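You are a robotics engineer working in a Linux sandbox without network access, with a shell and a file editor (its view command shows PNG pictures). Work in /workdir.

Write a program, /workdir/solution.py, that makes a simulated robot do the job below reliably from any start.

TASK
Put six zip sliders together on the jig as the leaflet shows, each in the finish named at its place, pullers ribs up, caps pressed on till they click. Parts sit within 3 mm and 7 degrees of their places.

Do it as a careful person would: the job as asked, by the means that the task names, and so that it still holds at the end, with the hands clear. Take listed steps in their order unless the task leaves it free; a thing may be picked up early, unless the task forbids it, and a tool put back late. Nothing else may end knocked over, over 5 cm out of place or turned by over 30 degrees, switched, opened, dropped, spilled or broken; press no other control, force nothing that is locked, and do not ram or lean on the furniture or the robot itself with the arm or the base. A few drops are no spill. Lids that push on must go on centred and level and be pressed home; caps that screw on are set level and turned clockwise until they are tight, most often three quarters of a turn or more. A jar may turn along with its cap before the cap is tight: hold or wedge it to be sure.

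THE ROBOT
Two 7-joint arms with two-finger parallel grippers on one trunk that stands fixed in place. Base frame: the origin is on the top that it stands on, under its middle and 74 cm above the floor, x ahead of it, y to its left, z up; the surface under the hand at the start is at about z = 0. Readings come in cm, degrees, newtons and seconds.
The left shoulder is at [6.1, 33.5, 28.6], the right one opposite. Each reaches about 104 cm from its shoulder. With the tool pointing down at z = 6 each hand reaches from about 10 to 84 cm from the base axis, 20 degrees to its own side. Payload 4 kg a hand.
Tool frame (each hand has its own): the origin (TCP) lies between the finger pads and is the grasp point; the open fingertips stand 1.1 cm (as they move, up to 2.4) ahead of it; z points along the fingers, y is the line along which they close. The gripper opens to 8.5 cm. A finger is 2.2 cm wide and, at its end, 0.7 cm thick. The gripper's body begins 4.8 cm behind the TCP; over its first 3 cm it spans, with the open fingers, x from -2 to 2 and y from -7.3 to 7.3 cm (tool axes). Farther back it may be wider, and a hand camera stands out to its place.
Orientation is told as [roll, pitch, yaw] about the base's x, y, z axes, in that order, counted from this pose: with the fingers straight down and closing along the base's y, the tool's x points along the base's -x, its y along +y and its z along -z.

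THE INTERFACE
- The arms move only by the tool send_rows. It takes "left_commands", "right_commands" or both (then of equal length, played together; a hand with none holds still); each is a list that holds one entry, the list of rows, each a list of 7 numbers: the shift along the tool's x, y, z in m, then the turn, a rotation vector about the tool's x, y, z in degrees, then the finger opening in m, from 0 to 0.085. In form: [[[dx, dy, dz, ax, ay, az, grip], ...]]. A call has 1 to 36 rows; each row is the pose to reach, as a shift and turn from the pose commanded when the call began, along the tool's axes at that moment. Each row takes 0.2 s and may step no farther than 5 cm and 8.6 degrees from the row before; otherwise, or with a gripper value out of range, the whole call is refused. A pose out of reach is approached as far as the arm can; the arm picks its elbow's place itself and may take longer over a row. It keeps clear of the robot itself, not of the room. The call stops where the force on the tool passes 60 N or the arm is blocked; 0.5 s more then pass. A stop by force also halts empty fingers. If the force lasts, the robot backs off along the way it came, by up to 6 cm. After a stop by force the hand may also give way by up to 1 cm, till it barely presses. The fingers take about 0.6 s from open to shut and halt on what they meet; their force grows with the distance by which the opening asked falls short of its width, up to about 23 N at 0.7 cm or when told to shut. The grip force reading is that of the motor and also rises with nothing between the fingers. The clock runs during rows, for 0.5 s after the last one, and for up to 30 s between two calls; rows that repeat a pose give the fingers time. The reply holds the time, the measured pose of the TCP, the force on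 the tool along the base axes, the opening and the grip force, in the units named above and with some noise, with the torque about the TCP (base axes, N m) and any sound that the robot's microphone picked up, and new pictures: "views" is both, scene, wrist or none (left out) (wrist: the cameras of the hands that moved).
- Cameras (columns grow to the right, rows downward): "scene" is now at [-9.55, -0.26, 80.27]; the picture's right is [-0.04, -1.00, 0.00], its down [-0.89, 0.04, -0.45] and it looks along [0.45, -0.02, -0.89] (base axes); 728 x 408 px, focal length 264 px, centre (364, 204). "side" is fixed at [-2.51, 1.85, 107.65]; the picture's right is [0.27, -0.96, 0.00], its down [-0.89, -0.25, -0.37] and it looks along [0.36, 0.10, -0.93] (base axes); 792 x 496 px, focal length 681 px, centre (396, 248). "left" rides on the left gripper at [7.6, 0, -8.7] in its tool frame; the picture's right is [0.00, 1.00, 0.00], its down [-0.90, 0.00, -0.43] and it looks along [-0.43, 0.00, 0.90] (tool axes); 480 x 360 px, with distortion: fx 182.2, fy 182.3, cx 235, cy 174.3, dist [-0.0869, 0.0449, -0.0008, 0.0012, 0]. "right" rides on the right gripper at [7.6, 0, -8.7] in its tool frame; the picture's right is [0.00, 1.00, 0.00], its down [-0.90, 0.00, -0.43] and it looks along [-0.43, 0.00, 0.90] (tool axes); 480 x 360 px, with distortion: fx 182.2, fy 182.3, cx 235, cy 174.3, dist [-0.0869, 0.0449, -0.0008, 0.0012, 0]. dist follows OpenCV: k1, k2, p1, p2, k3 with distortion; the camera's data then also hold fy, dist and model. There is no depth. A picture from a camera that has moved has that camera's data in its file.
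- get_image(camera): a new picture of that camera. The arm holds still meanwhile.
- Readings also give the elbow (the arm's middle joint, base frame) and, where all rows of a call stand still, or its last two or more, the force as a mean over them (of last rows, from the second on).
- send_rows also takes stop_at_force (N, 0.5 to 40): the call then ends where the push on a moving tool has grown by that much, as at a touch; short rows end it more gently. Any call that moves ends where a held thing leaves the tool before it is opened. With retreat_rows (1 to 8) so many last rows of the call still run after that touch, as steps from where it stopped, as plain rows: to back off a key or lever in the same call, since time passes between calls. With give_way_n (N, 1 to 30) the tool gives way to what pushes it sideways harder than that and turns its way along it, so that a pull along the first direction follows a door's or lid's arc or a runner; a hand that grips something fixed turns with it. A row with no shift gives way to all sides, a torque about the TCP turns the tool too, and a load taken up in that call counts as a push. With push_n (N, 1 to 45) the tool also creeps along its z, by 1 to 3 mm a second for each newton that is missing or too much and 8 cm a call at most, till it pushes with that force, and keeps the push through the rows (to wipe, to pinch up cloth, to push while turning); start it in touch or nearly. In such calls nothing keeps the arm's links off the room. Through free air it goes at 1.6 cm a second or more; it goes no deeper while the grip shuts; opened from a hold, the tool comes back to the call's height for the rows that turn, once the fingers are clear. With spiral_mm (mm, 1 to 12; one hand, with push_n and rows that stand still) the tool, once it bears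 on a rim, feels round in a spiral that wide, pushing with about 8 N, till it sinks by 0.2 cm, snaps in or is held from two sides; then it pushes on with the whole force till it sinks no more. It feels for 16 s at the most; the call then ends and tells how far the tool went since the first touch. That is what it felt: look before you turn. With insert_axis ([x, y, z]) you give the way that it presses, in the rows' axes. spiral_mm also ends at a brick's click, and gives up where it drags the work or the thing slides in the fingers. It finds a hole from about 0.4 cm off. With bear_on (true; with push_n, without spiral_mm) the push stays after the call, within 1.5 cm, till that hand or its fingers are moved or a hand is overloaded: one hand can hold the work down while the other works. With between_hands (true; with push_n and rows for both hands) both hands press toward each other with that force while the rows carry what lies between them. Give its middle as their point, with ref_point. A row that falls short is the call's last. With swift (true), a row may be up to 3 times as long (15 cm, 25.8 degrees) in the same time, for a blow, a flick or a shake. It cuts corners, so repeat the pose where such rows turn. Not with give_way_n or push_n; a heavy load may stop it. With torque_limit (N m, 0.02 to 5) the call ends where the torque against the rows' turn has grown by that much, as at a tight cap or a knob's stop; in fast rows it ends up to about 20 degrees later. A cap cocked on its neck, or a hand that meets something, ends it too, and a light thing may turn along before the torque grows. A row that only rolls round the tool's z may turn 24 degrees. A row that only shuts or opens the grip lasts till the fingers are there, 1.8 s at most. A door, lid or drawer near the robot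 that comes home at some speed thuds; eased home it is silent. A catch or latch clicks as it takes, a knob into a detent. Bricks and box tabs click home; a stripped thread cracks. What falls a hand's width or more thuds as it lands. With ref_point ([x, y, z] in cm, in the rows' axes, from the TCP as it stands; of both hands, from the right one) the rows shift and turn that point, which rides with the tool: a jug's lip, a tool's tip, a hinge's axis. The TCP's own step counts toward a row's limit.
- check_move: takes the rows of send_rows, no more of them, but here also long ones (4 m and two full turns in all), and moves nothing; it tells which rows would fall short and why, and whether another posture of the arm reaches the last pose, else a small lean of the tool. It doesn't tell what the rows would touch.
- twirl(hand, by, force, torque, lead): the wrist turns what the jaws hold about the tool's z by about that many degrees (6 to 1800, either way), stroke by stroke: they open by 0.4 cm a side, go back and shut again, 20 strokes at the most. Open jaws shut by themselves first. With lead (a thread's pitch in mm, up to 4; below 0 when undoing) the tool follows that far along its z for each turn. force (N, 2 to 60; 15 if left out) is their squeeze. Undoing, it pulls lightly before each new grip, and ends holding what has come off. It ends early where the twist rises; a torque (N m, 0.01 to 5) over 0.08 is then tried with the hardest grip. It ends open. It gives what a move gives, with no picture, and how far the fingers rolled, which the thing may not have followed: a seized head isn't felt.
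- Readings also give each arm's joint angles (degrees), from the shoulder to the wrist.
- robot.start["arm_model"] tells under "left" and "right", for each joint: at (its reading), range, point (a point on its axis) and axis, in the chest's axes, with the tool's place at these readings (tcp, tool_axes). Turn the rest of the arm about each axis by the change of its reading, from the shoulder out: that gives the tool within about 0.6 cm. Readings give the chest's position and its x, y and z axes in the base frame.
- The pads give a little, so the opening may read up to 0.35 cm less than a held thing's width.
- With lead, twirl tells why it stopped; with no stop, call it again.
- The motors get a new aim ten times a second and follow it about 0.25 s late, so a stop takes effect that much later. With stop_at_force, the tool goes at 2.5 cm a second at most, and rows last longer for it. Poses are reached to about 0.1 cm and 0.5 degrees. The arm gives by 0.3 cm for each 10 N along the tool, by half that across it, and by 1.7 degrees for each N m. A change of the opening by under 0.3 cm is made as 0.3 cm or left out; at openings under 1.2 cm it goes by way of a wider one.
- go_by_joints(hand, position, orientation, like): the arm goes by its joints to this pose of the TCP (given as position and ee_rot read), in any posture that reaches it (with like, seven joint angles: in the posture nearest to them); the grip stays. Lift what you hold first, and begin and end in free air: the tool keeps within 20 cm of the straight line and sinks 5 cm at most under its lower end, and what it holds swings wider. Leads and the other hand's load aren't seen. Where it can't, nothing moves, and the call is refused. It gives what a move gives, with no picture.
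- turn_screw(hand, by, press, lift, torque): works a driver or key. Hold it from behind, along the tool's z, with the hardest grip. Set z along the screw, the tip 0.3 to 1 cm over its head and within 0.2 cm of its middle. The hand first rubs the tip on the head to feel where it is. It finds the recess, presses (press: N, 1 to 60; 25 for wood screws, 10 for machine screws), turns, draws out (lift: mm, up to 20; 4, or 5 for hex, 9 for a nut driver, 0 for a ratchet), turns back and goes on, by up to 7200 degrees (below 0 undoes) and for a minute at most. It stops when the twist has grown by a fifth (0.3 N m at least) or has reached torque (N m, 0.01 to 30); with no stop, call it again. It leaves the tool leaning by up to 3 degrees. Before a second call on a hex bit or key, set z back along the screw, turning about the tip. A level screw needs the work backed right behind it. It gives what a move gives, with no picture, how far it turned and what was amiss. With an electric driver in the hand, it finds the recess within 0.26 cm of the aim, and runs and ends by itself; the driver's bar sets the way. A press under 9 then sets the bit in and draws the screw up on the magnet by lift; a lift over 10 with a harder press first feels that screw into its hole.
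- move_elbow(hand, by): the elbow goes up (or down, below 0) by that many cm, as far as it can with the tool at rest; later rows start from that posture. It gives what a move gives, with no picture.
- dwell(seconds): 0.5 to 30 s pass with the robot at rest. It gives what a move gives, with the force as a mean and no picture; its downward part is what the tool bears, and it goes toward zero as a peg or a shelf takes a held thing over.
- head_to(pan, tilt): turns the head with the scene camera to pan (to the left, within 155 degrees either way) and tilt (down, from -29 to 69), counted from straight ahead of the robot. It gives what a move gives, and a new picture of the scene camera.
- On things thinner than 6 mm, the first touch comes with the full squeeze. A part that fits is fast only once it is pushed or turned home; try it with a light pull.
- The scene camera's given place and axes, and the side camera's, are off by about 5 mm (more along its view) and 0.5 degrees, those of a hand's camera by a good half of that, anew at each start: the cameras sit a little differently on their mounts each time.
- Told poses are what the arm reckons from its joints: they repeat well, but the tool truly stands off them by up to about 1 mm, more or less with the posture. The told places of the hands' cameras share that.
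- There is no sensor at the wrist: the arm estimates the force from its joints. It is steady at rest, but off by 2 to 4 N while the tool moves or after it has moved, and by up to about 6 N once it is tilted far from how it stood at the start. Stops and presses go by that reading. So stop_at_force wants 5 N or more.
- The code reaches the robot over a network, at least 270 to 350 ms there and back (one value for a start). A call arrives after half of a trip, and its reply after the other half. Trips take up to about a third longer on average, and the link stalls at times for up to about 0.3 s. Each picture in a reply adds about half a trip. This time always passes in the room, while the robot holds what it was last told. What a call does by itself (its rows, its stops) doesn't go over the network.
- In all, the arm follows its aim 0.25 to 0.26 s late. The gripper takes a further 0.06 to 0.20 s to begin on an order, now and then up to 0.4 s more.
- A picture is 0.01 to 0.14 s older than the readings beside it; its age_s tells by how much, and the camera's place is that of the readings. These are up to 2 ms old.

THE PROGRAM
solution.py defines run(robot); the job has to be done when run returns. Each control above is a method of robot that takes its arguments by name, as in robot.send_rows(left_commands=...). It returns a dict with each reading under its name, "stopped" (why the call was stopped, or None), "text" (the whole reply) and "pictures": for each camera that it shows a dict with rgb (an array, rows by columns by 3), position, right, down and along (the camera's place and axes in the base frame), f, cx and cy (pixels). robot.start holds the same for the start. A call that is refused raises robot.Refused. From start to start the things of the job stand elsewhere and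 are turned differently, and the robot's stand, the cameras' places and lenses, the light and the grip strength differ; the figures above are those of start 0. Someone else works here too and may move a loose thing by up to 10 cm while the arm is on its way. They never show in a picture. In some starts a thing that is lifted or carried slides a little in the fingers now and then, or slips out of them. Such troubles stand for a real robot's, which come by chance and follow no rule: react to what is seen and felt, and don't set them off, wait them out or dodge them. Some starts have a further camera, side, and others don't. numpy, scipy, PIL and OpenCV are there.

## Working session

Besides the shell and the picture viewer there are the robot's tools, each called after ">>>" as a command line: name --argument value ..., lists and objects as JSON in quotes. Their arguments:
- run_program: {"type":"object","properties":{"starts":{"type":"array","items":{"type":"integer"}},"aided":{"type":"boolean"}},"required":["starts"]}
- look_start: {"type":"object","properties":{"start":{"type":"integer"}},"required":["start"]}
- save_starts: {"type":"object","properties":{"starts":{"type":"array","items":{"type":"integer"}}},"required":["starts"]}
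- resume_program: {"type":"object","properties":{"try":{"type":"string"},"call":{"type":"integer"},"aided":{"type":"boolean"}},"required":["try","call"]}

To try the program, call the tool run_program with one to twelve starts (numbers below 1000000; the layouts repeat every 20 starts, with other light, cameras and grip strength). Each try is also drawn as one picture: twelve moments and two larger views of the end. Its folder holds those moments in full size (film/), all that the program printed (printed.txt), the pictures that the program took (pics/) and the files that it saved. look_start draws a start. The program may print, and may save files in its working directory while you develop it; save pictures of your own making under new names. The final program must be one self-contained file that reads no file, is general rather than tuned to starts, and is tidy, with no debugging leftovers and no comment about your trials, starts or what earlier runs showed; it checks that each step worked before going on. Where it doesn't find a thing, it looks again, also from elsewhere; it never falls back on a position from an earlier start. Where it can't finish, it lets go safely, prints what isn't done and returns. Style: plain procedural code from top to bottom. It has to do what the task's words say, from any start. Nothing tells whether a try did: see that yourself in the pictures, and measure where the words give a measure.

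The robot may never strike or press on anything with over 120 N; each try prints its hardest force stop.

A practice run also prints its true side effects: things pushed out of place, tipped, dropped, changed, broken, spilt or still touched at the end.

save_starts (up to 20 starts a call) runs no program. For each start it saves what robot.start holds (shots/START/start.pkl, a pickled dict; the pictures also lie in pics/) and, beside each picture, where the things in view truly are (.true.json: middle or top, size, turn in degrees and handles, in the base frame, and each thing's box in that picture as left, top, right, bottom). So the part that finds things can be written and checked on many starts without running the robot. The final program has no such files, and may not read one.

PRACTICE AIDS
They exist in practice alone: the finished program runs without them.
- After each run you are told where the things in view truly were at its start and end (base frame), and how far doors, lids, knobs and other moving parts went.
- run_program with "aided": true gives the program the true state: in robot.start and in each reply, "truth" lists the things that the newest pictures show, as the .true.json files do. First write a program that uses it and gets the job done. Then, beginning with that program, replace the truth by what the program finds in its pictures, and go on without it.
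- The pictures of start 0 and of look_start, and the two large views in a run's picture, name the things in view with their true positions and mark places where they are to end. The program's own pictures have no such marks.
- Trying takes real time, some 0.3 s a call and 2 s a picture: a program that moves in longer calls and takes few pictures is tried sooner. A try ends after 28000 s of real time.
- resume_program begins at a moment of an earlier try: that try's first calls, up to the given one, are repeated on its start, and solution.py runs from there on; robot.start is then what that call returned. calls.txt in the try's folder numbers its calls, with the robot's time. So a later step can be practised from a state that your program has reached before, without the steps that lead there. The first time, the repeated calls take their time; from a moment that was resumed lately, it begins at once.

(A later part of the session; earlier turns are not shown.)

```bash
cd /workdir && sed -n 900,1400p solution.py
```

```text
    """Takes a hand out of the other's way, and its arm to a plain posture."""
    side = np.sign(job.shoulder[hand][1])
    place, yaw = (42, side * 45, 22), wrap(180 + side * 20)

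    def away():
        return np.linalg.norm(job.aim[hand][:3, 3] - place) > 3

    for _ in range(2):
        if away():
            move(job, hand, route(job, hand, hand_at(place, yaw)))
    if away():
        move(job, hand, [shifted(job.aim[hand], z=8)])
    if away() or wound_up(job, hand):
        with suppress(job.robot.Refused):
            job.now = job.robot.go_by_joints(hand=hand, position=list(map(float, place)), orientation=[0, 0, float(yaw)],
                                             like=PLAIN_POSTURE)
            job.aim[hand] = tool_pose(job, hand)


def travel(job, hand, goal, opening=None, **options):
    """Takes a hand to a pose in free air, with the other one out of its way."""
    park(job, HANDS[hand == "left"])
    clear = raised(job, hand, job.aim[hand])
    if clear[2, 3] > job.aim[hand][2, 3] + 1.0 and (opening not in (None, job.opening[hand]) or wound_up(job, hand)):
        move(job, hand, [clear])
    if wound_up(job, hand):
        raise_elbow(job, hand)
    if wound_up(job, hand) and job.held is None:
        park(job, hand)
    return move(job, hand, route(job, hand, goal), opening, **options)


def width(job, hand):
    return job.now[hand + "_grip_width"]


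def photograph(job, hand, goal=None, opening=None):
    """A view from a pose of the hand, or from where it is."""
    if goal is None or not travel(job, hand, goal, opening, hold=3, views="wrist"):
        move(job, hand, hold=2, views="wrist")
    return make_view(job.now["pictures"][hand], tool_pose(job, hand), job.mount[hand], width(job, hand))


def lookouts(job, hand, point, height, slant):
    """Three poses from which the camera sees a point from three sides, and how awkward they are."""
    across, sets = unit(np.cross((0, 0, 1), point - job.shoulder[hand])), []
    slants = np.pad(np.vstack([(0, 0), 0.3 * COMPASS, 0.6 * COMPASS]), ((0, 0), (0, 1)))
    for lean, yaw in product((0, 12, 24, 36), range(0, 360, 20)):
        axes = turn(*(across * lean)) @ turn(z=yaw) @ DOWN
        above = raised(job, hand, frame(point + (0, 0, height) - axes @ CAMERA_AT, axes))
        sets.append(np.tile(above, (len(slants), 3, 1, 1)))
        sets[-1][..., :3, 3] += height * (slants[:, None] + np.array([(0.07, -0.33, 0), (0.07, 0.33, 0), (-0.44, 0, 0)]) @ turn(z=yaw).T)
    poses, lens = np.reshape(sets, (-1, 4, 4)), job.lens[hand]
    around = apply_all(np.linalg.inv(poses), point + box_corners((-1.7, 0, 1.7), (-1.7, 0, 1.7), [0]))
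    costs = strain(job, hand, poses) + 30 * (sample(lens.free, project(lens, around)) < 0.9).mean(1)
    costs += 0.004 * np.abs(wrist_rolls(job, hand, poses) - wrist_rolls(job, hand, job.aim[hand][None]))
    costs = costs.reshape(len(sets), -1, 3).mean(2) + 8 * np.linalg.norm(slants - slant, axis=1)
    return poses.reshape(-1, 3, 4, 4)[costs.argmin()], costs.min()


def survey_poses(job, hand):
    side = np.sign(job.shoulder[hand][1])
    stations = ((39, 41, 21, 0), (31, 39, 11, 80), (29, 15, 14, 50), (18, 9, 11, 30), (42, 21, 19, -10))
    return [hand_at((x, side * y, z), 180 + side * yaw) for x, y, z, yaw in stations]


def survey(job):
    """Views of the whole table."""
    return [photograph(job, hand, pose, 8.5) for hand in HANDS for pose in survey_poses(job, hand)]


def follow_jig(job, views, point):
    """Checks in close views of a point on the jig that it stands where it did, and finds it anew if not."""
    found = fit_jig(job.jig, views)
    pose = found.pose if np.mean(found.shares) > 0.42 else find_jig(survey(job))
    if pose is not None and (apart(apply(pose, undo(job.jig, point)), point) > 0.4 or angle_between(pose[:3, 0], job.jig[:3, 0]) > 2):
        note_jig(job, pose)


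def look_at(job, point, hand=None, height=14.5, slant=0.0):
    """Three views of a point, by the given hand or else the one that does it best; fewer if there is no room for them."""
    point = np.array([point[0], point[1], job.rest[cells_of(job, np.array(point))] + 0.8])
    x, y, _ = undo(job.jig, point)
    hand = hand or HANDS[int(y < -15.5 * (x > 7))]
    choices = [(*lookouts(job, side, point, above, slant), side, above) for side in HANDS for above in {height, 14.5}]
    poses, _, hand, _ = min(choices, key=lambda choice: choice[1] + 4 * (choice[2] != hand) + 6 * (choice[3] != height))
    poses = [pose for pose in poses if room(job, hand, pose[None])[0] > 0.2]
    job.look = SimpleNamespace(hand=hand, views=[photograph(job, hand, pose, 8.5) for pose in poses])
    if poses and -8 < x < 5 and abs(y) < 18:
        follow_jig(job, job.look.views, point)
    return job.look.views


# ---------------------------------------------------------------- keeping track of the parts

def missing(job):
    """The kinds and finishes of which too few parts are known."""
    finishes = [place.finish for place in job.places]
    return {(kind, finish) for kind in KINDS for finish in finishes
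            if sum(part.kind == kind and part.finish == finish for part in job.parts) < finishes.count(finish)}


def from_known_parts(job, spot):
    return min([apart(apply(part.pose, SHAPES[part.kind].points).T, spot).min() for part in job.parts], default=9.0)


def add_part(job, found, hand):
    """Notes a part that was found; if it is at all doubtful, only one that is missing and hasn't proved false before."""
    likely = (found.kind, found.finish) in missing(job) and all(apart(middle_of(found), spot) > 0.8 for spot in job.false)
    if (likely or found.trust > 1.25) and not overlaps(job, found, None):
        job.parts.append(SimpleNamespace(kind=found.kind, finish=found.finish, pose=found.pose, flat=found.flat, trust=found.trust,
                                         ribs="up" if found.ribs >= 1 else None, hand=hand, seated=False, confirmed=False,
                                         regrip=False, failures=0, misses=0, stops=[]))


def examine(job, spots, margin, looks):
    """Looks closely at spots that lie a margin off the known parts, till no part is missing; gives the doubtful finds."""
    def open_question(spot):
        return missing(job) and from_known_parts(job, spot) >= margin and job.now["time"] < TIME_ALLOWED

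    doubts = []
    for _ in range(looks):
        spots = list(filter(open_question, spots))
        if not spots:
            break
        views, again = look_at(job, spots[0]), []
        for spot in filter(open_question, [spot for spot in spots if apart(spot, spots[0]) < 4.5]):
            kinds = [kind for kind in KINDS if any(kind == other for other, _ in missing(job))
                     and (kind != "puller" or margin < 0.5 or abs(undo(job.jig, spot)[1]) < 18)]
            found = identify(job, spot, views, kinds)
            if found and found.trust < 1.6 and apart(middle_of(found), spot) > 0.8:
                found = max(found, identify(job, middle_of(found), views, kinds) or found, key=lambda found: found.score)
            job.examined.append(spot)
            if found and found.trust >= 1:
                add_part(job, found, job.look.hand)
            elif found:
                doubts.append(found)
                if apart(middle_of(found), spots[0]) > 2.5:
                    again.append(middle_of(found))
        spots = again + [spot for spot in spots if apart(spot, spots[0]) >= 4.5]
    return doubts


def take_stock(job, views, doubts=()):
    """Looks for the missing parts: at the plainest spots in these views, then at faint ones and on the jig, where they
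    don't stand out. Each round prefers spots that weren't examined yet, and takes more doubtful finds as its last resort."""
    spots = find_spots(job, views)
    plain = sorted((spot for strength, spot in spots if strength > 0.012), key=lambda spot: -spot[1])
    doubts = [*doubts, *examine(job, plain, 0.9, 30)]
    if job.rounds:
        spots += [(0.006, spot) for spot in apply(job.jig, box_corners((LABEL_X, -2.5, 0.3, 3.1), np.arange(-16.8, 16.9, 2.8), [0]))]
    spots.sort(key=lambda spot: -spot[0] * 0.3 ** sum(apart(spot[1], other) < 1 for other in job.examined))
    doubts += examine(job, [spot for _, spot in spots], 0.35, 12 if job.rounds else 6)
    for found in sorted(doubts, key=lambda found: -found.trust):
        if found.trust > 0.85 - 0.1 * job.rounds:
            add_part(job, found, None)
    job.rounds += 1


def lose(job, part, spot):
    """Gives up a part's known pose and looks for it: around a spot, then everywhere."""
    job.parts = [other for other in job.parts if other is not part]
    if not missing(job):
        return
    spots = [(strength * (1.2 - apart(near, spot) / 13), near) for strength, near in find_spots(job, look_at(job, spot, height=22))]
    doubts = examine(job, [near for strength, near in sorted(spots, key=lambda pair: -pair[0]) if strength > 0.005], 0.45, 3)
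    doubts += examine(job, [spot + (x, y, 0) for x, y in [(0, 0), *2.6 * COMPASS]], 0.0, 1)
    if missing(job):
        take_stock(job, survey(job), doubts)


def update(job, part, found):
    part.pose, part.flat, part.trust, part.ribs = found.pose, found.flat, found.trust, "up" if found.ribs >= 1 else None
    part.finish = found.finish if found.trust >= 1.3 else part.finish
    part.hand, job.fresh = job.look.hand, part


def look_again(job, part, hand=None, views=None):
    """Measures afresh how a loose part lies; gives False if it isn't there any more."""
    views = views or look_at(job, middle_of(part), hand)
    found = identify(job, middle_of(part), views, [part.kind], part)
    if not found or (found.finish != part.finish and found.trust < 1.3):
        lose(job, part, middle_of(part))
        return False
    update(job, part, found)
    return True


def look_beside(job, plan):
    """Looks in the latest views for an unknown part where the fingers of a failed grip were to go."""
    for side in (-1, 1):
        spot = apply(plan.pose, (0, side * (plan.width / 2 + 1.3), 2.0))
        found = identify(job, spot, job.look.views, ["body", "cap"])
        if found and found.trust >= 1:
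            add_part(job, found, job.look.hand)


def look_for_ribs(job, part):
    """Looks along a puller from its tail, where ribs show best, to learn which way up it lies."""
    views = look_at(job, middle_of(part), slant=0.6 * part.pose[:3, 0])
    if look_again(job, part, views=views) and part.ribs is None:
        part.ribs = "down" if ribs_show(part.pose, views) < 1 else "up"


# ---------------------------------------------------------------- choosing grips

FACES = {"body": [(1, 1.72, box_corners(np.linspace(0.4, 1.65, 6), [0], np.linspace(0.05, 1.05, 6))),
                  (0, 3.4, box_corners([0], np.linspace(-0.65, 0.65, 6), np.linspace(0.05, 1.05, 6)))],
         "cap": [(1, 0.88, box_corners(np.linspace(-0.95, 0.95, 8), [0], np.linspace(0.1, 0.7, 5))),
                 (0, 2.06, box_corners([0], np.linspace(-0.36, 0.36, 5), np.linspace(0.1, 0.7, 5)))]}
BODY_BULGE = box_corners((-1.2, -0.8, -0.4, 0.0, 0.2), [0], (0.1, 0.5, 1.0))
END_PITCHES = (-42, -36, -28, -15, 15, 35, 50, 62, 68)
TIPPING = {"body": (48, 100), "puller": (40, 40), "cap": (28, 112)}  # let go at less tilt, a part falls upright, or on its side


def finger_points(opening, held_width):
    """Points on the hand's lower side, as the fingers go from an opening to a width."""
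    points = []
    for gap in np.linspace(held_width + 0.35, opening, 3):
        points.append(box_corners(np.linspace(-1.1, 1.1, 8), gap / 2 + np.array([0.02, 0.4, 0.8]), [tip_depth(gap)]))
    tip, half = tip_depth(opening), opening / 2
    points += [box_corners((-1.1, 1.1), (half, half + 0.8), tip - np.array([0.4, 0.8, 1.3, 2.0, 3.0])),
               box_corners((-0.8, 0, 0.8), [half + 1.1], [tip - 0.7]), box_corners((-0.9, 0, 0.9), [half + 1.7], [tip - 2.0]),
               box_corners((-1.6, 0, 1.6), [half + 3.4], [tip - 3.5]), box_corners((-2.1, 2.1), (1, 3, 5, 7.4), [-4.8]),
               box_corners((-4.0, 4.0), (1, 3), (-7.0, -9.5)), box_corners([9.5], [2.0], (-7.5, -10.0))]
    points = np.vstack(points)
    return np.vstack([points, points * (1, -1, 1)])


def obstacles(job, but):
    """Height maps of all but one part: with a tight margin round each thing, with a wide one, and of the parts alone."""
    others = [part for part in job.parts if part is not but]
    tight, wide = (cv2.dilate(height_map(job, others), cv2.getStructuringElement(cv2.MORPH_ELLIPSE, (size, size))) for size in (3, 9))
    return SimpleNamespace(tight=tight, wide=wide, parts=heap(job, np.full_like(tight, -9), blocks_of(others)))


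def headroom(job, height, poses, points):
    points = apply_all(poses, points)
    return (points[..., 2] - height[cells_of(job, points)]).min(1)


def on_pad_corner(point, yaw, pitch, held_width):
    """The tool pose that puts the lower corner of the pads at a point."""
    axes = hand_at((0, 0, 0), yaw, pitch)[:3, :3]
    return frame(point - axes @ (math.copysign(1.1, -pitch), 0, tip_depth(held_width)), axes)


def grip_of(grip, held_width, cost, least=None, fits=False, pinch=False):
    """A tool pose in a part's frame, with the width that it spans and the least that the fingers may shut to.

    fits: the part can be fitted in this grip. pinch: the fingertips have to bear on the ground.
    """
    return SimpleNamespace(grip=grip, width=held_width, cost=cost, least=least or held_width - 0.4, fits=fits, pinch=pinch)


def fitting_grips(kind):
    """Grips that leave room to fit a part on the jig."""
    if kind == "body":
        return [grip_of(hand_at((1.5, 0, 2.58), yaw), 1.72, 0.0, fits=True) for yaw in (180, 0)]
    if kind == "cap":
        return [grip_of(hand_at((0, 0, 2.61), yaw), 0.88, 0.0, fits=True) for yaw in (180, 0)]
    return [grip_of(on_pad_corner(np.array([x, 0, -depth]), yaw, side * pitch, 1.7), 1.7, cost + 0.85 - x, fits=True)
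            for yaw, side in ((180, -1), (0, 1)) for x in (0.85, 0.3)
            for pitch, depth, cost in ((15, 0.35, 0.0), (15, 0.2, 2.0), (15, 0.0, 4.0), (10, 0.2, 5.0), (10, 0.0, 7.0))]


def pinching_grips():
    """Grips on the thin sides or ends of a puller that lies on the ground."""
    grips = [grip_of(hand_at((x, 0, 0.12 + tip_depth(1.7)), yaw), 1.7, 12 + abs(x), fits=x == 0, pinch=True)
             for yaw in (180, 0) for x in (0, -0.6, 0.6, -1.2, 1.2, -1.9, 1.9)]
    for yaw in (90, -90):
        grips += [grip_of(hand_at((0, y, 0.12 + tip_depth(6.0)), yaw), 6.0, 13 + abs(y), pinch=True) for y in (-0.6, -0.3, 0, 0.3, 0.6)]
        grips += [grip_of(on_pad_corner(np.array([0, 0.45 * np.sign(yaw * pitch), 0.12]), yaw, pitch, 6.0), 6.0, 17, pinch=True)
                  for pitch in (-14, 14)]
    return grips


def puller_grips():
    """Grips with a corner of the pads on the sides or the ends of a puller that stands proud of the ground."""
    grips = []
    for (depth, cost), yaw in product(((0.65, 0.0), (0.35, 0.5), (0.2, 2.5), (0.0, 4.5)), (0, 90, 180, 270)):
        on_ends = yaw % 180 == 90
        for pitch, x in product(END_PITCHES, [0]) if on_ends else product((-15, 15), np.arange(-2.4, 2.0, 0.7)):
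            slope, held_width = math.tan(math.radians(abs(pitch))), 6.0 if on_ends else 1.7
            off_centre = min((depth + 0.14) * (1 / slope - slope) / 2, 0.5)
            corner = turn(z=yaw) @ (np.sign(pitch) * off_centre, 0, -depth) + (x, 0, 0)
            grips.append(grip_of(on_pad_corner(corner, yaw, pitch, held_width), held_width, 2 + cost + abs(x) / 2 + on_ends))
    return grips


def carrying_grips(part):
    """Grips across the flat faces of a body or a cap, at any pitch."""
    grips = []
    for (axis, held_width, face), sign in product(FACES[part.kind], (1, -1)):
        closing, up = sign * np.eye(3)[axis], part.pose[2, :3]
        if abs(closing @ up) > 0.7:
            continue
        down = unit(closing * (closing @ up) - up)
        for pitch in range(-40, 41, 10):
            ahead = turn(*(closing * pitch)) @ down
            axes = np.column_stack([np.cross(closing, ahead), closing, ahead])
            for shift, depth in product(np.arange(-1.2, 1.3, 0.3), np.arange(-0.1, 0.8, 0.15)):
                grip = frame(face.mean(0) + axes @ (shift, 0, depth - tip_depth(held_width)), axes)
                covered = [(np.abs(x) < 1.05) & (z < tip_depth(held_width) - 0.05)
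                           for x, _, z in (undo(grip, face).T, undo(grip, BODY_BULGE).T)]
                share = covered[0].mean()
                if share > 0.25 and not (part.kind == "body" and axis == 1 and covered[1].any()):
                    cost = 7 * (1 - share) + 30 * max(0.45 - share, 0) + 0.4 * abs(shift) + 0.5 * (axis == 0)
                    grips.append(grip_of(grip, held_width, cost))
    return grips


def loose_grips(part):
    """Grips from any side on whatever of a part stands out; it turns in the fingers as they shut."""
    shape, grips = SHAPES[part.kind], []
    for yaw, (pitch, roll) in product(range(0, 360, 15), ((0, 0), (20, 0), (-20, 0), (35, 0), (-35, 0), (-42, 0), (0, 17), (0, -17))):
        axes = part.pose[:3, :3].T @ hand_at((0, 0, 0), yaw, pitch)[:3, :3] @ turn(x=roll)
        x, y, z = ((shape.points - shape.middle) @ axes).T
        askew = min(angle_between(np.abs(axes[:, 1]), axis) for axis in np.eye(3))
        for shift, depth in product(np.linspace(-0.7, 0.7, 5) * x.max(), (0.25, 0.45, 0.7, 1.1)):
            beside = np.abs(x - shift) < 1.1
            tip = z[beside].min() + depth
            between = beside & (z < tip)
            span = math.ceil(np.ptp(y[between]) / 0.25) * 0.25
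            if between.mean() > 0.15 and 0.8 < span < 3.9:
                middle = (shift, (y[between].min() + y[between].max()) / 2, tip - tip_depth(span))
                grips.append(grip_of(frame(shape.middle + axes @ middle, axes), span, 6 + askew / 8 + abs(shift) + 2 / depth, 0.7))
    return grips


def ways_to_take(job, part, grips, maps):
    """Those of the grips that the fingers have room for, each with a pose, an opening and a cost."""
    ways = []
    for held_width in {grip.width for grip in grips}:
        group = [grip for grip in grips if grip.width == held_width]
        aligned = part.pose @ np.array([grip.grip for grip in group])
        openings = held_width + np.array([1.6, 1.1, 0.65])
        for skew in (0,) if part.flat or group[0].least == 0.7 else (0, 12, -12, 24, -24):
            poses = aligned @ frame((0, 0, 2.0), turn(x=skew)) @ frame((0, 0, -2.0))
            failures = sum((np.abs(poses - failed) < (0.3, 0.3, 0.3, 1.2)).all((1, 2)) for failed in job.failed_grips)
            extra = 6.0 * failures + abs(skew) / 5
            if part.kind == "puller":
                pressed = np.array([shifted(pose, z=-0.45 * grip.pinch) for pose, grip in zip(poses, group)])
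                extra = extra + 100 * (headroom(job, maps.parts, pressed, finger_points(held_width - 0.4, held_width - 0.75)) < 0)
            costs = []
            for opening, cost in zip(openings, (0.0, 0.7, 2.5)):
                points = finger_points(opening, held_width)
                tight, wide = (np.minimum(headroom(job, height, poses, points), headroom(job, height, poses, points - (0, 0, 1.0)))
                               for height in (maps.tight, maps.wide))
                costs.append(cost + 100 * (tight < 0.08) + 3.0 * (wide < 0.05) + extra)
            for grip, pose, options in zip(group, poses, np.transpose(costs)):
                if options.min() < 100:
                    choice = {"pose": pose, "opening": openings[options.argmin()], "cost": grip.cost + options.min()}
                    ways.append(SimpleNamespace(**{**vars(grip), **choice}))
    return ways


def in_lane(place, part):
    """Whether a body stands before its holder, or on it, so that it can be slid home."""
    x, y, z = undo(place.holder, part.pose[:3, 3])
    return part.flat and -7.2 < x < -1 and abs(y) < 0.8 and abs(z) < 0.3 and angle_between(part.pose[:3, 0], place.holder[:3, 0]) < 20


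def way_to_set_down(job, hand, part, way, place, maps):
    """The best pose in which to let go of a part for a new grip, and its cost."""
    shape = SHAPES[part.kind]
    if part.kind == "puller":
        spots = np.vstack([apply(job.board, [(RACK_X, y, 0) for y in np.arange(-13, 13.1, 2.6)]),
                           apply(job.jig, [(-5.8, y, 0) for y in (-12, -6, 0, 6, 12)])])
    else:
        spots = apply(job.jig, [(LANE_X, y, 0) for y in np.arange(-14, 14.1, 2.8)])
    spot_costs = np.minimum(apart(spots.T, place.holder[:3, 3]) - 5.5, 20) / 6
    if part.kind == "body":
        spot_costs += 4 * (spot_costs > 0.05)
    if part.kind == "puller":
        spot_costs = 5.0 * (np.arange(len(spots)) > 10) + apart(spots.T, middle_of(part)) / 8
    if part.kind != "body":
        spot_costs += sum(3 * (apart(spots.T, stop) < 1.5) for stop in part.stops)
    for other in job.parts:
        if other is not part and not other.seated:
            spot_costs += 100 * (apart(spots.T, middle_of(other)) < 4.2)
    upright = np.degrees(np.arctan2(way.grip[2, 0], -way.grip[2, 2]))
    pitches = {float(np.clip(upright + np.clip(-upright, -by, by), -30, 65)) for by in (0, 12, 24, 36)} | {np.clip(upright, -30, 55)}
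    if part.ribs == "down":
        pitches |= {pitch for pitch in END_PITCHES if abs(pitch - upright) > 102}
    turns = np.array([hand_at((0, 0, 0), heading(job.jig[:, 0]) + yaw, pitch) for pitch in pitches for yaw in range(0, 360, 30)])
    poses = np.tile(turns, (len(spots), 1, 1))
    body = undo(way.grip, shape.points[::4])
    poses[:, :3, 3] = np.repeat(spots, len(turns), axis=0) - apply_all(poses, undo(way.grip, shape.middle)[None])[:, 0]
    gaps = headroom(job, job.ground, poses, body)
    lifts = np.maximum(0.04 - gaps, 0.08 - headroom(job, maps.wide, poses, finger_points(way.width + 1.0, way.width)))
    if part.kind == "puller":
        lifts = np.where(lifts + gaps < 0.5, 0.04 - gaps, lifts)
    poses[:, 2, 3] += lifts
    lying = poses @ np.linalg.inv(way.grip)
    tilts = np.degrees(np.arccos(np.clip(lying[:, 2, 2], -1, 1)))
    yaws = wrap(heading(lying[:, :3, 0].T) - heading(job.jig[:, 0]))
    yaws = np.abs(wrap(2 * yaws) / 2 if part.kind == "cap" else yaws)
    to_turn = (tilts[:, None] > TIPPING[part.kind]).sum(1)
    if part.ribs == "down":
        to_turn, tilts = 0, np.where(tilts > 102, 2 * np.maximum(120 - tilts, 0), 300 + 2 * tilts)
    off_ends = shape.middle + [(side * (shape.size[0] / 2 + gap), y, z) for side in (-1, 1) for gap in (0.5, 1.3) for y, z in COMPASS]
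    cramped = (maps.wide[cells_of(job, apply_all(lying, off_ends))] > PLATE_TOP + 0.1).any(1)
    costs = np.repeat(spot_costs, len(turns)) + strain(job, hand, poses) + 6 * (lifts + gaps) + tilts / 10
    costs += 100 * (headroom(job, maps.tight, poses, body) < -0.1)
    costs += np.where(to_turn, 22 * to_turn + 20 * np.abs(lying[:, 2, 0]) + 12 * cramped, yaws / 45 + 3 * (yaws > 10))
    return poses[costs.argmin()], costs.min()


def best_way(job, part, place, ways, maps):
    """The cheapest of these ways to take a part, with the hand for it and any stop at which to set the part down."""
    best = None
    for hand in HANDS if ways else ():
        poses = np.array([way.pose for way in ways])
        costs = np.maximum(strain(job, hand, poses), strain(job, hand, poses @ frame((0, 0, -3.5))))
        costs += [way.cost + 1.0 * (hand != part.hand) for way in ways]
        for index in np.argsort(costs + [6 * (not way.fits) for way in ways])[:150]:
            way, cost = ways[index], costs[index]
            if cost > (100 if best is None else best.cost - 6 * (not way.fits)):
                continue
            stop, onward = None, 100
            if way.fits:
                onward = strain(job, hand, (seat_of(place, part.kind) @ way.grip)[None])[0]
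            if onward >= 100:
                stop, onward = way_to_set_down(job, hand, part, way, place, maps)
                onward += 6
            if cost + onward < (100 if best is None else best.cost):
                best = SimpleNamespace(**{**vars(way), "hand": hand, "stop": stop, "cost": cost + onward})
    return best


def plan_grip(job, part, place, may_fit=True):
    """The best way to take a part: to fit it at its place at once, or else to set it down for a better grip."""
    maps = obstacles(job, part)
    grips = fitting_grips(part.kind) + (puller_grips() + pinching_grips() if part.kind == "puller" else carrying_grips(part))
    ways = ways_to_take(job, part, grips, maps)
    if part.kind == "body":
        on_tongue = undo(place.holder, part.pose[:3, 3])[0] > -4.1
        may_fit &= in_lane(place, part) and (on_tongue or not part.regrip)
    else:
        may_fit &= (part.ribs == "up" if part.kind == "puller" else part.flat) and not part.regrip
    for way in ways:
        way.fits &= may_fit
    plan = best_way(job, part, place, ways, maps)
    if plan is None or plan.cost > 35 + 30 * (part.pose[2, 2] < -0.5 or part.ribs == "down") or part.misses > 1:
        plan = best_way(job, part, place, ways + ways_to_take(job, part, loose_grips(part), maps), maps)
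    points = apply(part.pose, SHAPES[part.kind].points)
    if plan is not None and (maps.parts[cells_of(job, points)] > points[:, 2].max() + 0.15).mean() > 0.1:
        plan.cost += 25
    return plan


# ---------------------------------------------------------------- taking, carrying and setting down

CARRY_GAP, CARRY_HEIGHT = 1.1, 3.15
PAD_GIVE = 0.05  # of each cm by which the hand aims below a thing that it presses on
TRIES_IN_A_ROW, MOST_TRIES = 8, 40
PECKS = ((0, 0), (0.2, 0), (-0.2, 0), (0, 0.15), (0, -0.15), (0.42, 0), (-0.42, 0))


def holds(job, plan):
    return plan.least < width(job, plan.hand) < plan.width + 0.35


def held_pose(job, hand):
    return tool_pose(job, hand) @ np.linalg.inv(job.held.grip)


def lower(job, hand, goal, force=10):
    """Brings a hand the last stretch to a pose, with a halt on the way that corrects its aim."""
    return (move(job, hand, [goal @ frame((0, 0, -0.9))], hold=1, stop_at_force=force)
            and move(job, hand, [goal], hold=1, step=0.5, stop_at_force=force))


def let_go(job, hand, opening):
    """Opens the fingers and draws them away."""
    if job.held is not None:
        job.held.pose = held_pose(job, hand)
    move(job, hand, opening=opening, hold=3, touching=True)
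    job.held = None
    move(job, hand, [job.aim[hand] @ frame((0, 0, -2.5))], step=1.0)


def take(job, part, plan):
    """Shuts a hand on a part, after a last look at it; gives False if it doesn't hold it."""
    hand, shape, middle, job.fresh = plan.hand, SHAPES[part.kind], middle_of(part), None
    view = photograph(job, hand, plan.pose @ frame((0, 0, -3.5)), plan.opening)
    check = fit(shape, part.pose, [view], (0.3, 0.3, 0.02, 0.001, 0.001, 5), cover(job, middle, part))
    moved = np.abs(apply(check.pose, shape.points) - apply(part.pose, shape.points)).max()
    if (moved > 0.3 or check.shares[0] < 0.37) and not part.confirmed:
        part.confirmed = look_again(job, part, hand) and apart(middle_of(part), middle) < 0.3
        return False
    part.confirmed = False
    if lower(job, hand, plan.pose):
        if plan.pinch:
            move(job, hand, [shifted(plan.pose, z=-0.45)], step=0.2, touching=True)
        move(job, hand, opening=0.0, hold=4, touching=True)
        x, _, z = undo(plan.pose, tool_pose(job, hand)[:3, 3])
        part.grip = plan.grip @ frame((x, 0, z))
        if holds(job, plan):
            job.held = part
```

```bash
cd /workdir && sed -n 1400,1893p solution.py
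```

```text
            job.held = part
            return True
    part.failures, part.misses = part.failures + 1, part.misses + 1
    job.failed_grips.append(plan.pose)
    let_go(job, hand, plan.opening)
    if look_again(job, part, hand):
        look_beside(job, plan)
    return False


def over_pullers(job, part, points):
    """At which of these points a puller that slips would come to lie on another loose one."""
    over = np.zeros(len(points), bool)
    for other in job.parts:
        if other is not part and part.kind == other.kind == "puller" and not other.seated:
            over |= (np.abs(undo(other.pose, points)[:, :2]) < (3.5, 2.4)).all(1)
    return over


def ways_across(job, start, end):
    """Lists of stops between two points: first those that keep off the holders and other pullers, and are short."""
    (_, first, _), (_, last, _) = undo(job.jig, [start, end])
    stops = [(LANE_X, last), (LANE_X, first), (RACK_X, last), (RACK_X, (first + last) / 2), *product((LANE_X, 9.0), (-19.5, 19.5))]
    stops = [apply(job.jig, (x, y, start[2] - PLATE_TOP)) for x, y in stops]

    def cost(way):
        corners = [start, *way, (end[0], end[1], start[2])]
        points = np.vstack([along_line(np.array(a), np.array(b), 0.5) for a, b in zip(corners, corners[1:])])
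        x, y, _ = undo(job.jig, points).T
        over_holders = (x > -4.6) & (x < 8) & (np.abs(y) < 17)
        return len(x) + 10 * (over_holders | over_pullers(job, job.held, points)).sum()

    return sorted((way for count in range(4) for way in permutations(stops, count)), key=cost)


def skim(job, plan, goal):
    """Poses that take the held part to above a goal, low and over level ground, where a slip does least harm."""
    hand, part, at = plan.hand, job.held, job.aim[plan.hand]
    middle = undo(part.grip, SHAPES[part.kind].middle)
    start, end = apply(at, middle), apply(goal, middle)
    points = np.vstack([undo(part.grip, SHAPES[part.kind].points[::3]), finger_points(plan.width + 0.35, plan.width)])
    height = np.maximum(cv2.dilate(obstacles(job, part).wide, np.ones((5, 5))) + CARRY_GAP, CARRY_HEIGHT)
    need = min(0.8, *room(job, hand, np.array([at, goal]))) - 0.3
    for way in ways_across(job, start, end)[:25]:
        for turning_leg in np.argsort(-np.linalg.norm(np.diff([start, *way, end], axis=0), axis=1)):
            axes = [(at if leg < turning_leg else goal)[:3, :3] for leg in range(len(way))]
            stops = [frame(stop - turned @ middle, turned) for stop, turned in zip(way, axes)]
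            poses = np.array([at] + path(job, hand, stops + [goal], 1.8))
            poses[:, 2, 3] = ndimage.maximum_filter1d(poses[:, 2, 3] - headroom(job, height, poses, points), 5)
            if room(job, hand, poses).min() > need:
                return [poses[0], *poses, poses[-1]]
    return route(job, hand, goal)[:-1]


def still_held(job, plan, way=()):
    """Whether the hand still holds its part; if not, the part is looked for, a little way back along the hand's path."""
    part, at = job.held, tool_pose(job, plan.hand)
    if holds(job, plan):
        return True
    if len(way):
        at = way[max(np.argmin([np.linalg.norm(pose - at) for pose in way]) - 2, 0)]
    let_go(job, plan.hand, plan.opening)
    lose(job, part, apply(at, undo(part.grip, SHAPES[part.kind].middle)))
    return False


def put_down(job, plan, pose):
    """Lowers the held part the last stretch to a pose of the hand, lets go and looks at how it lies."""
    part = job.held
    move(job, plan.hand, [pose], hold=1, step=0.5, stop_at_force=8)
    let_go(job, plan.hand, plan.width + 1.0)
    part.regrip = False
    part.stops.append(middle_of(part))
    look_again(job, part, plan.hand)


def carry(job, plan, goal):
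    """Carries the held part to a pose of the hand; gives False if it was lost on the way, or had to be put back."""
    hand, way = plan.hand, []
    arrived = move(job, hand, [shifted(job.aim[hand], z=0.8)], step=0.4, touching=True, stop_at_force=14)
    if arrived and holds(job, plan):
        way = skim(job, plan, goal) + [goal]
        arrived = move(job, hand, way, hold=1)
        if not arrived and holds(job, plan):
            travel(job, hand, shifted(plan.pose, z=0.9))
    if not still_held(job, plan, way):
        return False
    if not arrived:
        job.held.failures += 1
        job.failed_grips.append(plan.pose)
        put_down(job, plan, plan.pose)
    return arrived


def puller_under(job, part):
    """The loose puller on which another one lies so squarely that a grip would take both, if any."""
    for other in job.parts:
        x, y, z = undo(other.pose, part.pose[:3, 3])
        squarely = abs(x) < 0.9 and abs(y) < 1.0 and z > 0.12 and part.pose[2, 2] > 0.995
        if squarely and part.kind == other.kind == "puller" and not other.seated:
            return other
    return None


def push_out(job, part, under):
    """Pushes a puller along the one under it, till an end stands out; the lower one may follow for half of the way."""
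    maps, ways = obstacles(job, part), []
    for side, yaw, hand in product((1, -1), (0, 180), HANDS):
        way = side * unit(part.pose[:3, 0] * (1, 1, 0))
        shift = way * (2.2 - (middle_of(part) - middle_of(under)) @ way)
        top = hand_at(middle_of(part) + (0, 0, 0.14 + tip_depth(0.0)), heading(way) + yaw)
        stroke = np.array([shifted(top, *(-4.8 * way)), shifted(top, *(shift - 4.1 * way))])
        blocked = headroom(job, maps.tight, stroke, finger_points(0.35, 0.0)).min() < 0
        cost = strain(job, hand, np.array([*stroke, shifted(top, *(5 * way))])).max() + np.linalg.norm(shift) + 100 * blocked
        ways.append((cost, hand, top, stroke, shift))
    cost, hand, top, (start, end), shift = min(ways, key=lambda way: way[0])
    if cost < 100 and travel(job, hand, shifted(top, z=2.0), 0.0, hold=3):
        move(job, hand, [shifted(top, z=-0.2)], hold=2, step=0.3, touching=True)
        level = tool_pose(job, hand)[2, 3] - top[2, 3] - 0.19
        move(job, hand, [shifted(top, z=1.0), shifted(start, z=1.0)], hold=1, step=1.0)
        if lower(job, hand, shifted(start, z=level)):
            move(job, hand, [shifted(end, z=level)], hold=1, step=0.3, stop_at_force=10)
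        move(job, hand, [shifted(start, z=1.0)], step=1.0)
        part.pose, under.pose = shifted(part.pose, *shift), shifted(under.pose, *(1.15 * unit(shift)))
    part.failures += 1
    look_again(job, part, hand)


# ---------------------------------------------------------------- assembling

def off_seat(place, part):
    """How far a part is from its seat: along the holder, across it, upward, and in degrees."""
    seat = seat_of(place, part.kind)
    ends = np.array([(0.0, 0, 0)] if part.kind == "cap" else [(-1.5, 0, 0), (1.5, 0, 0)])
    x, y, z = np.abs(undo(seat, apply(part.pose, SHAPES[part.kind].middle + ends)) - SHAPES[part.kind].middle - ends).max(0)
    turned = angle_between(part.pose[:3, 0], seat[:3, 0])
    tilted = angle_between(part.pose[:3, 2], seat[:3, 2])
    return np.array([x, y, z, max(min(turned, 180 - turned) if part.kind == "cap" else turned, tilted)])


def sits_well(place, part, leeway=0.0):
    """Whether a body or a puller lies at its seat, truly enough for the next part to go on."""
    limits = np.array((0.17, 0.17, 0.1, 4) if part.kind == "body" else (0.15, 0.14, 0.23, 4.2))
    return (off_seat(place, part) < limits + np.array((1, 1, 1, 25)) * min(leeway + 0.03 * part.failures, 0.11)).all()


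def seat_part(job, place, part):
    part.seated, place.parts[part.kind] = True, part
    note_supports(job)


def unseat_part(job, place, kind):
    part = place.parts.pop(kind)
    part.seated, part.failures = False, part.failures + 1
    note_supports(job)


def measure_place(job, place):
    """Measures a holder and the parts on it in the latest views; a part that has left its seat counts as loose again."""
    views, offset = job.look.views, float(np.clip(place.y, HOLDER_YS[-2], HOLDER_YS[1]))
    found = fit(HOLDERS, job.jig @ frame((0, offset, 0)), views, (0.3, 0.3, 0.001, 0.001, 0.001, 0.001), cover(job, place.holder[:3, 3]))
    place.holder, place.hand = found.pose @ frame((0, place.y - offset, 0)), job.look.hand
    well = True
    for kind, part in list(place.parts.items()):
        if well:
            found = fit_at_seat(job, place, kind, views, part)
            part.pose = found.pose
            well = np.mean(found.shares) > 0.3 and sits_well(place, part, 0.07)
        if not well:
            unseat_part(job, place, kind)
    return well


def slide_body(job, part, plan, place):
    """Slides the held body along the plate onto its holder's tongue, up to the stop."""
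    hand, way = plan.hand, place.holder[:3, 0]
    home = seat_of(place, "body") @ part.grip
    home[2, 3] = job.aim[hand][2, 3] - 0.08
    left = (home[:3, 3] - job.aim[hand][:3, 3]) @ way
    move(job, hand, [shifted(home, *(-way * left))], hold=1, step=0.4, touching=True)
    move(job, hand, [shifted(home, *(way * 0.22))], hold=2, step=0.4, touching=True, stop_at_force=16)
    short = (home[:3, 3] - tool_pose(job, hand)[:3, 3]) @ way
    back = left - short if short > 0.5 else 0.0
    move(job, hand, [shifted(tool_pose(job, hand), *(-way * back))], hold=1, step=0.4, touching=True)
    let_go(job, hand, 3.0)
    return True


def centre_puller(job, place, hand):
    """Pinches a body and its puller together by their sides: a puller that lies off to one side would block the cap."""
    poses = [seat_of(place, "body") @ shifted(way.grip, x=0.25, z=0.45) for way in fitting_grips("body")]
    pose = max(poses, key=lambda pose: pose[:3, 0] @ job.aim[hand][:3, 0])
    move(job, hand, [shifted(pose, z=2.0)], hold=1)
    if move(job, hand, [pose], hold=1, step=0.5, stop_at_force=10):
        move(job, hand, opening=1.3, hold=4, touching=True)
    let_go(job, hand, 2.8)


def lay_puller(job, part, plan, place):
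    """Lays the held puller with its crossbar between the body's lugs and its tail in the holder's cradle."""
    hand, seat = plan.hand, seat_of(place, "puller")
    if not carry(job, plan, shifted(seat, z=1.3) @ part.grip):
        return False
    goal = shifted(seat @ part.grip, z=0.04)
    move(job, hand, [shifted(goal, z=0.7)], hold=1, step=0.5)
    if not still_held(job, plan):
        return False
    move(job, hand, [goal], hold=1, step=0.3, touching=True, stop_at_force=8)
    let_go(job, hand, 2.8)
    centre_puller(job, place, hand)
    return True


def set_cap(job, part, plan, place):
    """Sets the held cap over the body's lugs, feeling about till it sinks over them; else stands it before the holder."""
    hand, seat = plan.hand, seat_of(place, "cap")
    before = seat @ frame((LANE_X - SEAT["cap"][0], 0, 0)) @ part.grip
    if not carry(job, plan, shifted(before, z=0.3)):
        return False
    move(job, hand, [shifted(before, z=1.0), shifted(seat @ part.grip, z=1.0)], step=1.0)
    for x, y in PECKS:
        goal = seat @ frame((x, y, 0)) @ part.grip
        move(job, hand, [shifted(goal, z=0.75)], hold=1)
        if not still_held(job, plan):
            return False
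        move(job, hand, [shifted(goal, z=0.7)], hold=1)
        move(job, hand, [shifted(goal, z=0.05)], hold=2, step=0.2, touching=True)
        height = tool_pose(job, hand)[2, 3] - goal[2, 3]
        if height < 0.475:
            # Fingers that open while they still bear on the cap can make it catch before it is down.
            move(job, hand, [shifted(tool_pose(job, hand), z=np.clip(0.42 - height, 0.03, 0.17))], hold=1, touching=True)
            let_go(job, hand, 2.2)
            return True
        move(job, hand, [shifted(goal, z=1.0)], touching=True)
    cap_failed(job, part, place)
    move(job, hand, [shifted(before, z=1.0), shifted(before, z=-0.2)], step=1.0)
    if still_held(job, plan):
        put_down(job, plan, shifted(before, z=0.04 - SEAT["cap"][2]))
    return False


def cap_failed(job, part, place):
    """Has the place measured anew; after every second failure its puller, which may be in the way, is laid anew too."""
    part.failures, place.hand, place.cap_failures = part.failures + 1, None, place.cap_failures + 1
    if place.cap_failures % 2 == 0:
        place.parts["puller"].regrip = True
        unseat_part(job, place, "puller")


def push_cap(job, hand, top):
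    """Presses with the shut fingertips, ever harder; gives whether the cap clicked down, and how high it stands then."""
    move(job, hand, [shifted(top, z=1.5)], opening=0.0, hold=4)
    caught_early, heights = job.clicked, []
    for depth in (0.1, 0.45, 0.7, 0.95, 1.2, 1.5):
        moved = move(job, hand, [shifted(top, z=-depth)], hold=2, step=0.3, touching=True)
        height = tool_pose(job, hand)[2, 3] - top[2, 3] + PAD_GIVE * depth
        heights.append(height)
        sank = job.clicked and not caught_early and heights[0] - height > 0.035
        down = (job.clicked or depth == 1.5) and -0.2 < height < (0.2 if sank else 0.09)
        if down or not moved or not -0.2 < height < 0.5:
            break
    move(job, hand, [shifted(top, z=2.5)], step=1.0)
    return down, height


def ease_cap(job, hand, top):
    """Pulls at a cap that has caught before it was down, till it pops free, and sets it back."""
    grip = shifted(top, z=-0.38)
    move(job, hand, [shifted(grip, z=1.5)], opening=2.2, hold=3)
    move(job, hand, [grip], hold=1, step=0.4, touching=True)
    move(job, hand, opening=0.0, hold=4, touching=True)
    for lift in (0.3, 0.45, 0.6, 0.75, 0.9):
        if job.clicked:
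            move(job, hand, [shifted(grip, z=lift)], hold=1, step=0.2, touching=True)
    move(job, hand, [shifted(grip, z=0.1)], hold=2, step=0.2, touching=True)
    move(job, hand, [shifted(tool_pose(job, hand), z=0.15)], hold=1, touching=True)
    let_go(job, hand, 2.2)


def nudge_home(job, place, hand):
    """Pushes a finished slider by its cap to the holder's stop: setting the cap can draw it back a little."""
    _, y, _ = undo(place.holder, seat_of(place, "cap")[:3, 3])
    start, end = (frame(apply(place.holder, (SEAT["cap"][0] - back, y, 1.4 + tip_depth(0.0))), job.aim[hand][:3, :3])
                  for back in (2.8, 2.05))
    if headroom(job, obstacles(job, None).tight, start[None], finger_points(0.35, 0.0))[0] > 0.1:
        move(job, hand, [shifted(start, z=1.5), start], hold=1, step=1.0)
        move(job, hand, [end], hold=1, step=0.25, touching=True)
        move(job, hand, [start, shifted(start, z=2.5)], step=1.0)


def press_cap(job, part, place, hand):
    """Presses home a cap that stands at its seat; one that won't click is looked at, to be set anew."""
    tops = np.array([seat_of(place, "cap") @ hand_at((0, 0, 0.83 + tip_depth(0.0)), yaw) for yaw in (0, 180)])
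    near = tops[:, :3, 0] @ job.aim[hand][:3, 0] > 0
    top = tops[np.argmin(strain(job, hand, tops) - 50 * near)]
    if apart(job.aim[hand][:3, 3], top[:3, 3]) > 1.5:
        travel(job, hand, shifted(top, z=2.5))
    down, height = push_cap(job, hand, top)
    for _ in range(3):
        if job.clicked and not down:
            ease_cap(job, hand, top)
            down, height = push_cap(job, hand, top)
    if down or (job.clicked and abs(height) < 0.25):
        part.pose = seat_of(place, "cap")
        seat_part(job, place, part)
        nudge_home(job, place, hand)
        return
    views = look_at(job, place.holder[:3, 3] + (-1, 0, 0), hand)
    found = identify(job, middle_of(part), views, ["cap"], part)
    felt = height > -0.08
    if found or felt:
        update(job, part, found or fit_at_seat(job, place, "cap", views, part))
    part.regrip, part.confirmed = True, felt
    cap_failed(job, part, place)
    if not (found or felt):
        lose(job, part, middle_of(part))


def fit_on(job, part, plan, place):
    """Takes a part, fits it at its place and checks the outcome."""
    hand = plan.hand
    if part.kind != "body" and place.hand != hand:
        look_at(job, seat_of(place, "body")[:3, 3], hand)
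    if (part.kind == "body" or place.hand != hand) and not measure_place(job, place):
        return
    if not take(job, part, plan) or not {"body": slide_body, "puller": lay_puller, "cap": set_cap}[part.kind](job, part, plan, place):
        return
    if part.kind == "cap":
        press_cap(job, part, place, hand)
        return
    views = look_at(job, place.holder[:3, 3] + (-1, 0, 0), hand)
    found = fit_at_seat(job, place, part.kind, views, part)
    part.pose, part.flat, part.hand = found.pose, found.flat, hand
    if np.mean(found.shares) > 0.36 and measure_place(job, place) and sits_well(place, part):
        seat_part(job, place, part)
        return
    part.failures, place.hand = part.failures + 1, None
    part.regrip = part.failures % 2 == 0
    look_again(job, part, hand, views)


def on_the_plate(job, part):
    x, y, _ = undo(job.jig, middle_of(part))
    return PLATE[0] < x < PLATE[1] + 1 and abs(y) < PLATE[3]


def in_the_way(place, kind, part):
    """Whether a loose part lies where the hand and its load pass to fit a part of this kind."""
    if kind == "body" and apart(middle_of(part), apply(place.holder, (LANE_X, 0, 0))) < 4.3:
        return True
    x, y, _ = undo(place.holder, apply(part.pose, SHAPES[part.kind].points)).T
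    return ((x > (-7.8 if kind == "body" else -3.4)) & (x < 4) & (np.abs(y) < (1.2 if kind == "cap" else 2.2))).any()


def effort(job, place, part, plan):
    """How much trouble and risk it is to bring this part to a place."""
    beside = middle_of(part) + job.jig[:3, 1] * (place.y - undo(job.jig, middle_of(part))[1])
    passes = over_pullers(job, part, along_line(middle_of(part), beside, 0.5)).sum()
    return ((plan.cost if plan else 200) + 4 * part.failures - 30 * on_the_plate(job, part)
            + apart(middle_of(part), place.holder[:3, 3]) / 8 + 0.3 * passes)


def work_on(job, place, kind):
    """Does the next thing that it takes to get a part of the right finish onto its place."""
    loose = [part for part in job.parts if not part.seated]
    plans = [(plan_grip(job, part, place), part) for part in loose if part.kind == kind and part.finish == place.finish]
    if not plans:
        take_stock(job, survey(job))
        place.tries[kind] += 5
        return
    plan, part = min(plans, key=lambda pair: effort(job, place, pair[1], pair[0]))
    blockers = [other for other in loose if other is not part and other.misses < 5
                and (in_the_way(place, kind, other) or puller_under(job, other) is part)]
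    if blockers:
        part, farthest = blockers[0], max(job.places, key=lambda other: abs(other.y - place.y))
        plan = plan_grip(job, part, farthest, may_fit=False)
    may_stay = not blockers and not part.regrip and job.fresh is part and part.ribs != "down"
    if part.kind == "puller" and part.ribs is None and part.pose[2, 2] > 0.9:
        look_for_ribs(job, part)
    elif puller_under(job, part) and part.failures < 4:
        push_out(job, part, puller_under(job, part))
    elif may_stay and kind != "cap" and sits_well(place, part):
        seat_part(job, place, part)
    elif may_stay and kind == "cap" and (off_seat(place, part) < (0.2, 0.2, 0.7, 20)).all():
        press_cap(job, part, place, part.hand)
    elif place.tries[kind] == 1 and (plan is None or plan.cost > 20):
        place.tries[kind] += TRIES_IN_A_ROW
    elif part.misses > 2 and part.trust < 1.15 and not part.confirmed:
        job.false.append(middle_of(part))
        lose(job, part, middle_of(part))
    elif kind == "body" and not blockers and job.fresh is not part and sits_well(place, part, 0.11):
        look_again(job, part)
    elif plan is None:
        part.failures, part.misses, place.tries[kind] = part.failures + 1, part.misses + 1, place.tries[kind] + 3
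        look_again(job, part)
    elif plan.stop is not None:
        if take(job, part, plan) and carry(job, plan, shifted(plan.stop, z=0.9)):
            put_down(job, plan, plan.stop)
    elif kind == "body" and (job.fresh is not part or part.hand != plan.hand):
        look_again(job, part, plan.hand)
    else:
        fit_on(job, part, plan, place)


# ---------------------------------------------------------------- the job

def begin(robot):
    job = SimpleNamespace(robot=robot, now=robot.start, jig=None, board=None, leaflet=None, held=None, fresh=None, look=None,
                          parts=[], places=[], false=[], examined=[], failed_grips=[], rounds=0, clicked=False,
                          arm=robot.start["arm_model"], chest=robot.start["chest position"], wall=WALL_Y + 8.5,
                          aim={}, opening={}, shoulder={}, roll_sign={}, mount={}, lens={})
    for hand in HANDS:
        arm = job.arm[hand]
        job.aim[hand], job.opening[hand] = tool_pose(job, hand), 8.5
        job.shoulder[hand] = np.add(arm["point"][1], job.chest)
        job.roll_sign[hand] = -np.sign(np.dot(arm["axis"][6], arm["tool_axes"][2]))
    return job


def get_bearings(job):
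    """Calibrates the hands' cameras, finds the jig and reads its labels; gives the views taken, or None."""
    for hand in HANDS:
        move(job, hand, [shifted(job.aim[hand], z=3)])
        park(job, hand)
    views = []
    for hand in HANDS:
        shots = []
        for pose in survey_poses(job, hand):
            travel(job, hand, pose, hold=3)
            move(job, hand, views="wrist")
            shots.append((job.now["pictures"][hand], tool_pose(job, hand)))
        job.mount[hand] = find_mount([picture for picture, _ in shots[:4]])
        job.lens[hand] = make_view(shots[0][0], np.eye(4), job.mount[hand], 8.5)
        views += [make_view(picture, tool, job.mount[hand], 8.5) for picture, tool in shots]
    job.jig = find_jig(views)
    if job.jig is None:
        views += survey(job)
        job.jig = find_jig(views)
    if job.jig is None:
        return None
    job.board, job.leaflet, job.wall = job.jig, find_leaflet(job.jig, views), job.jig[1, 3] + WALL_Y
    note_supports(job)
    for ys in (HOLDER_YS[:3], HOLDER_YS[3:]):
        hand = HANDS[int(apply(job.jig, (0, ys[1], 0))[1] > 0)]
        close = [photograph(job, hand, job.jig @ hand_at((-9, ys[1] + y, 8), 180)) for y in (2.5, -2.5)]
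        for y in ys:
            finish, lead = read_label(job.jig, close, y)
            if lead < 0.15:
                closer = look_at(job, apply(job.jig, (LABEL_X, y, 0)))
                finish, lead = max([(finish, lead), *(read_label(job.jig, [view], y) for view in closer)], key=lambda reading: reading[1])
            job.places.append(SimpleNamespace(y=y, holder=job.jig @ frame((0, y, 0)), finish=finish, parts={},
                                              tries=dict.fromkeys(KINDS, 0), cap_failures=0, hand=None))
    return views


def assemble(job):
    views = get_bearings(job)
    if views is None:
        return
    take_stock(job, views)
    steps = [(places, kind) for places in (job.places[:1], job.places[1:]) for kind in KINDS]
    while job.now["time"] < TIME_ALLOWED:
        todo = [(number, place, kind) for number, (places, kind) in enumerate(steps) for place in places
                if len(place.parts) == KINDS.index(kind) and place.tries[kind] < MOST_TRIES]
        if not todo:
            return
        _, place, kind = min(todo, key=lambda step: (step[0], step[1].tries[step[2]] // TRIES_IN_A_ROW))
        place.tries[kind], job.clicked = place.tries[kind] + 1, False
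        work_on(job, place, kind)


def withdraw(job):
    """Puts down whatever is still held, and takes both hands clear."""
    for hand in HANDS:
        if job.held is not None and job.opening[hand] == 0 and width(job, hand) > 0.2:
            move(job, hand, [shifted(job.aim[hand], z=-held_pose(job, hand)[2, 3])], step=0.5, stop_at_force=6)
            let_go(job, hand, width(job, hand) + 1.0)
    for hand in HANDS:
        park(job, hand)


def run(robot):
    job = begin(robot)
    try:
        assemble(job)
    except Exception as trouble:
        print("Stopped early:", repr(trouble))
    withdraw(job)
    if not job.places:
        print("Not done: the jig wasn't found.")
    for number, place in enumerate(job.places, 1):
        for kind in KINDS:
            if kind not in place.parts:
                print(f"Not done: the {place.finish} {kind} at place {number} from the left.")
```

```bash
cd /workdir && cp solution.py final_v1.py && cp -r src src_v10
```

```text
(no output)
```

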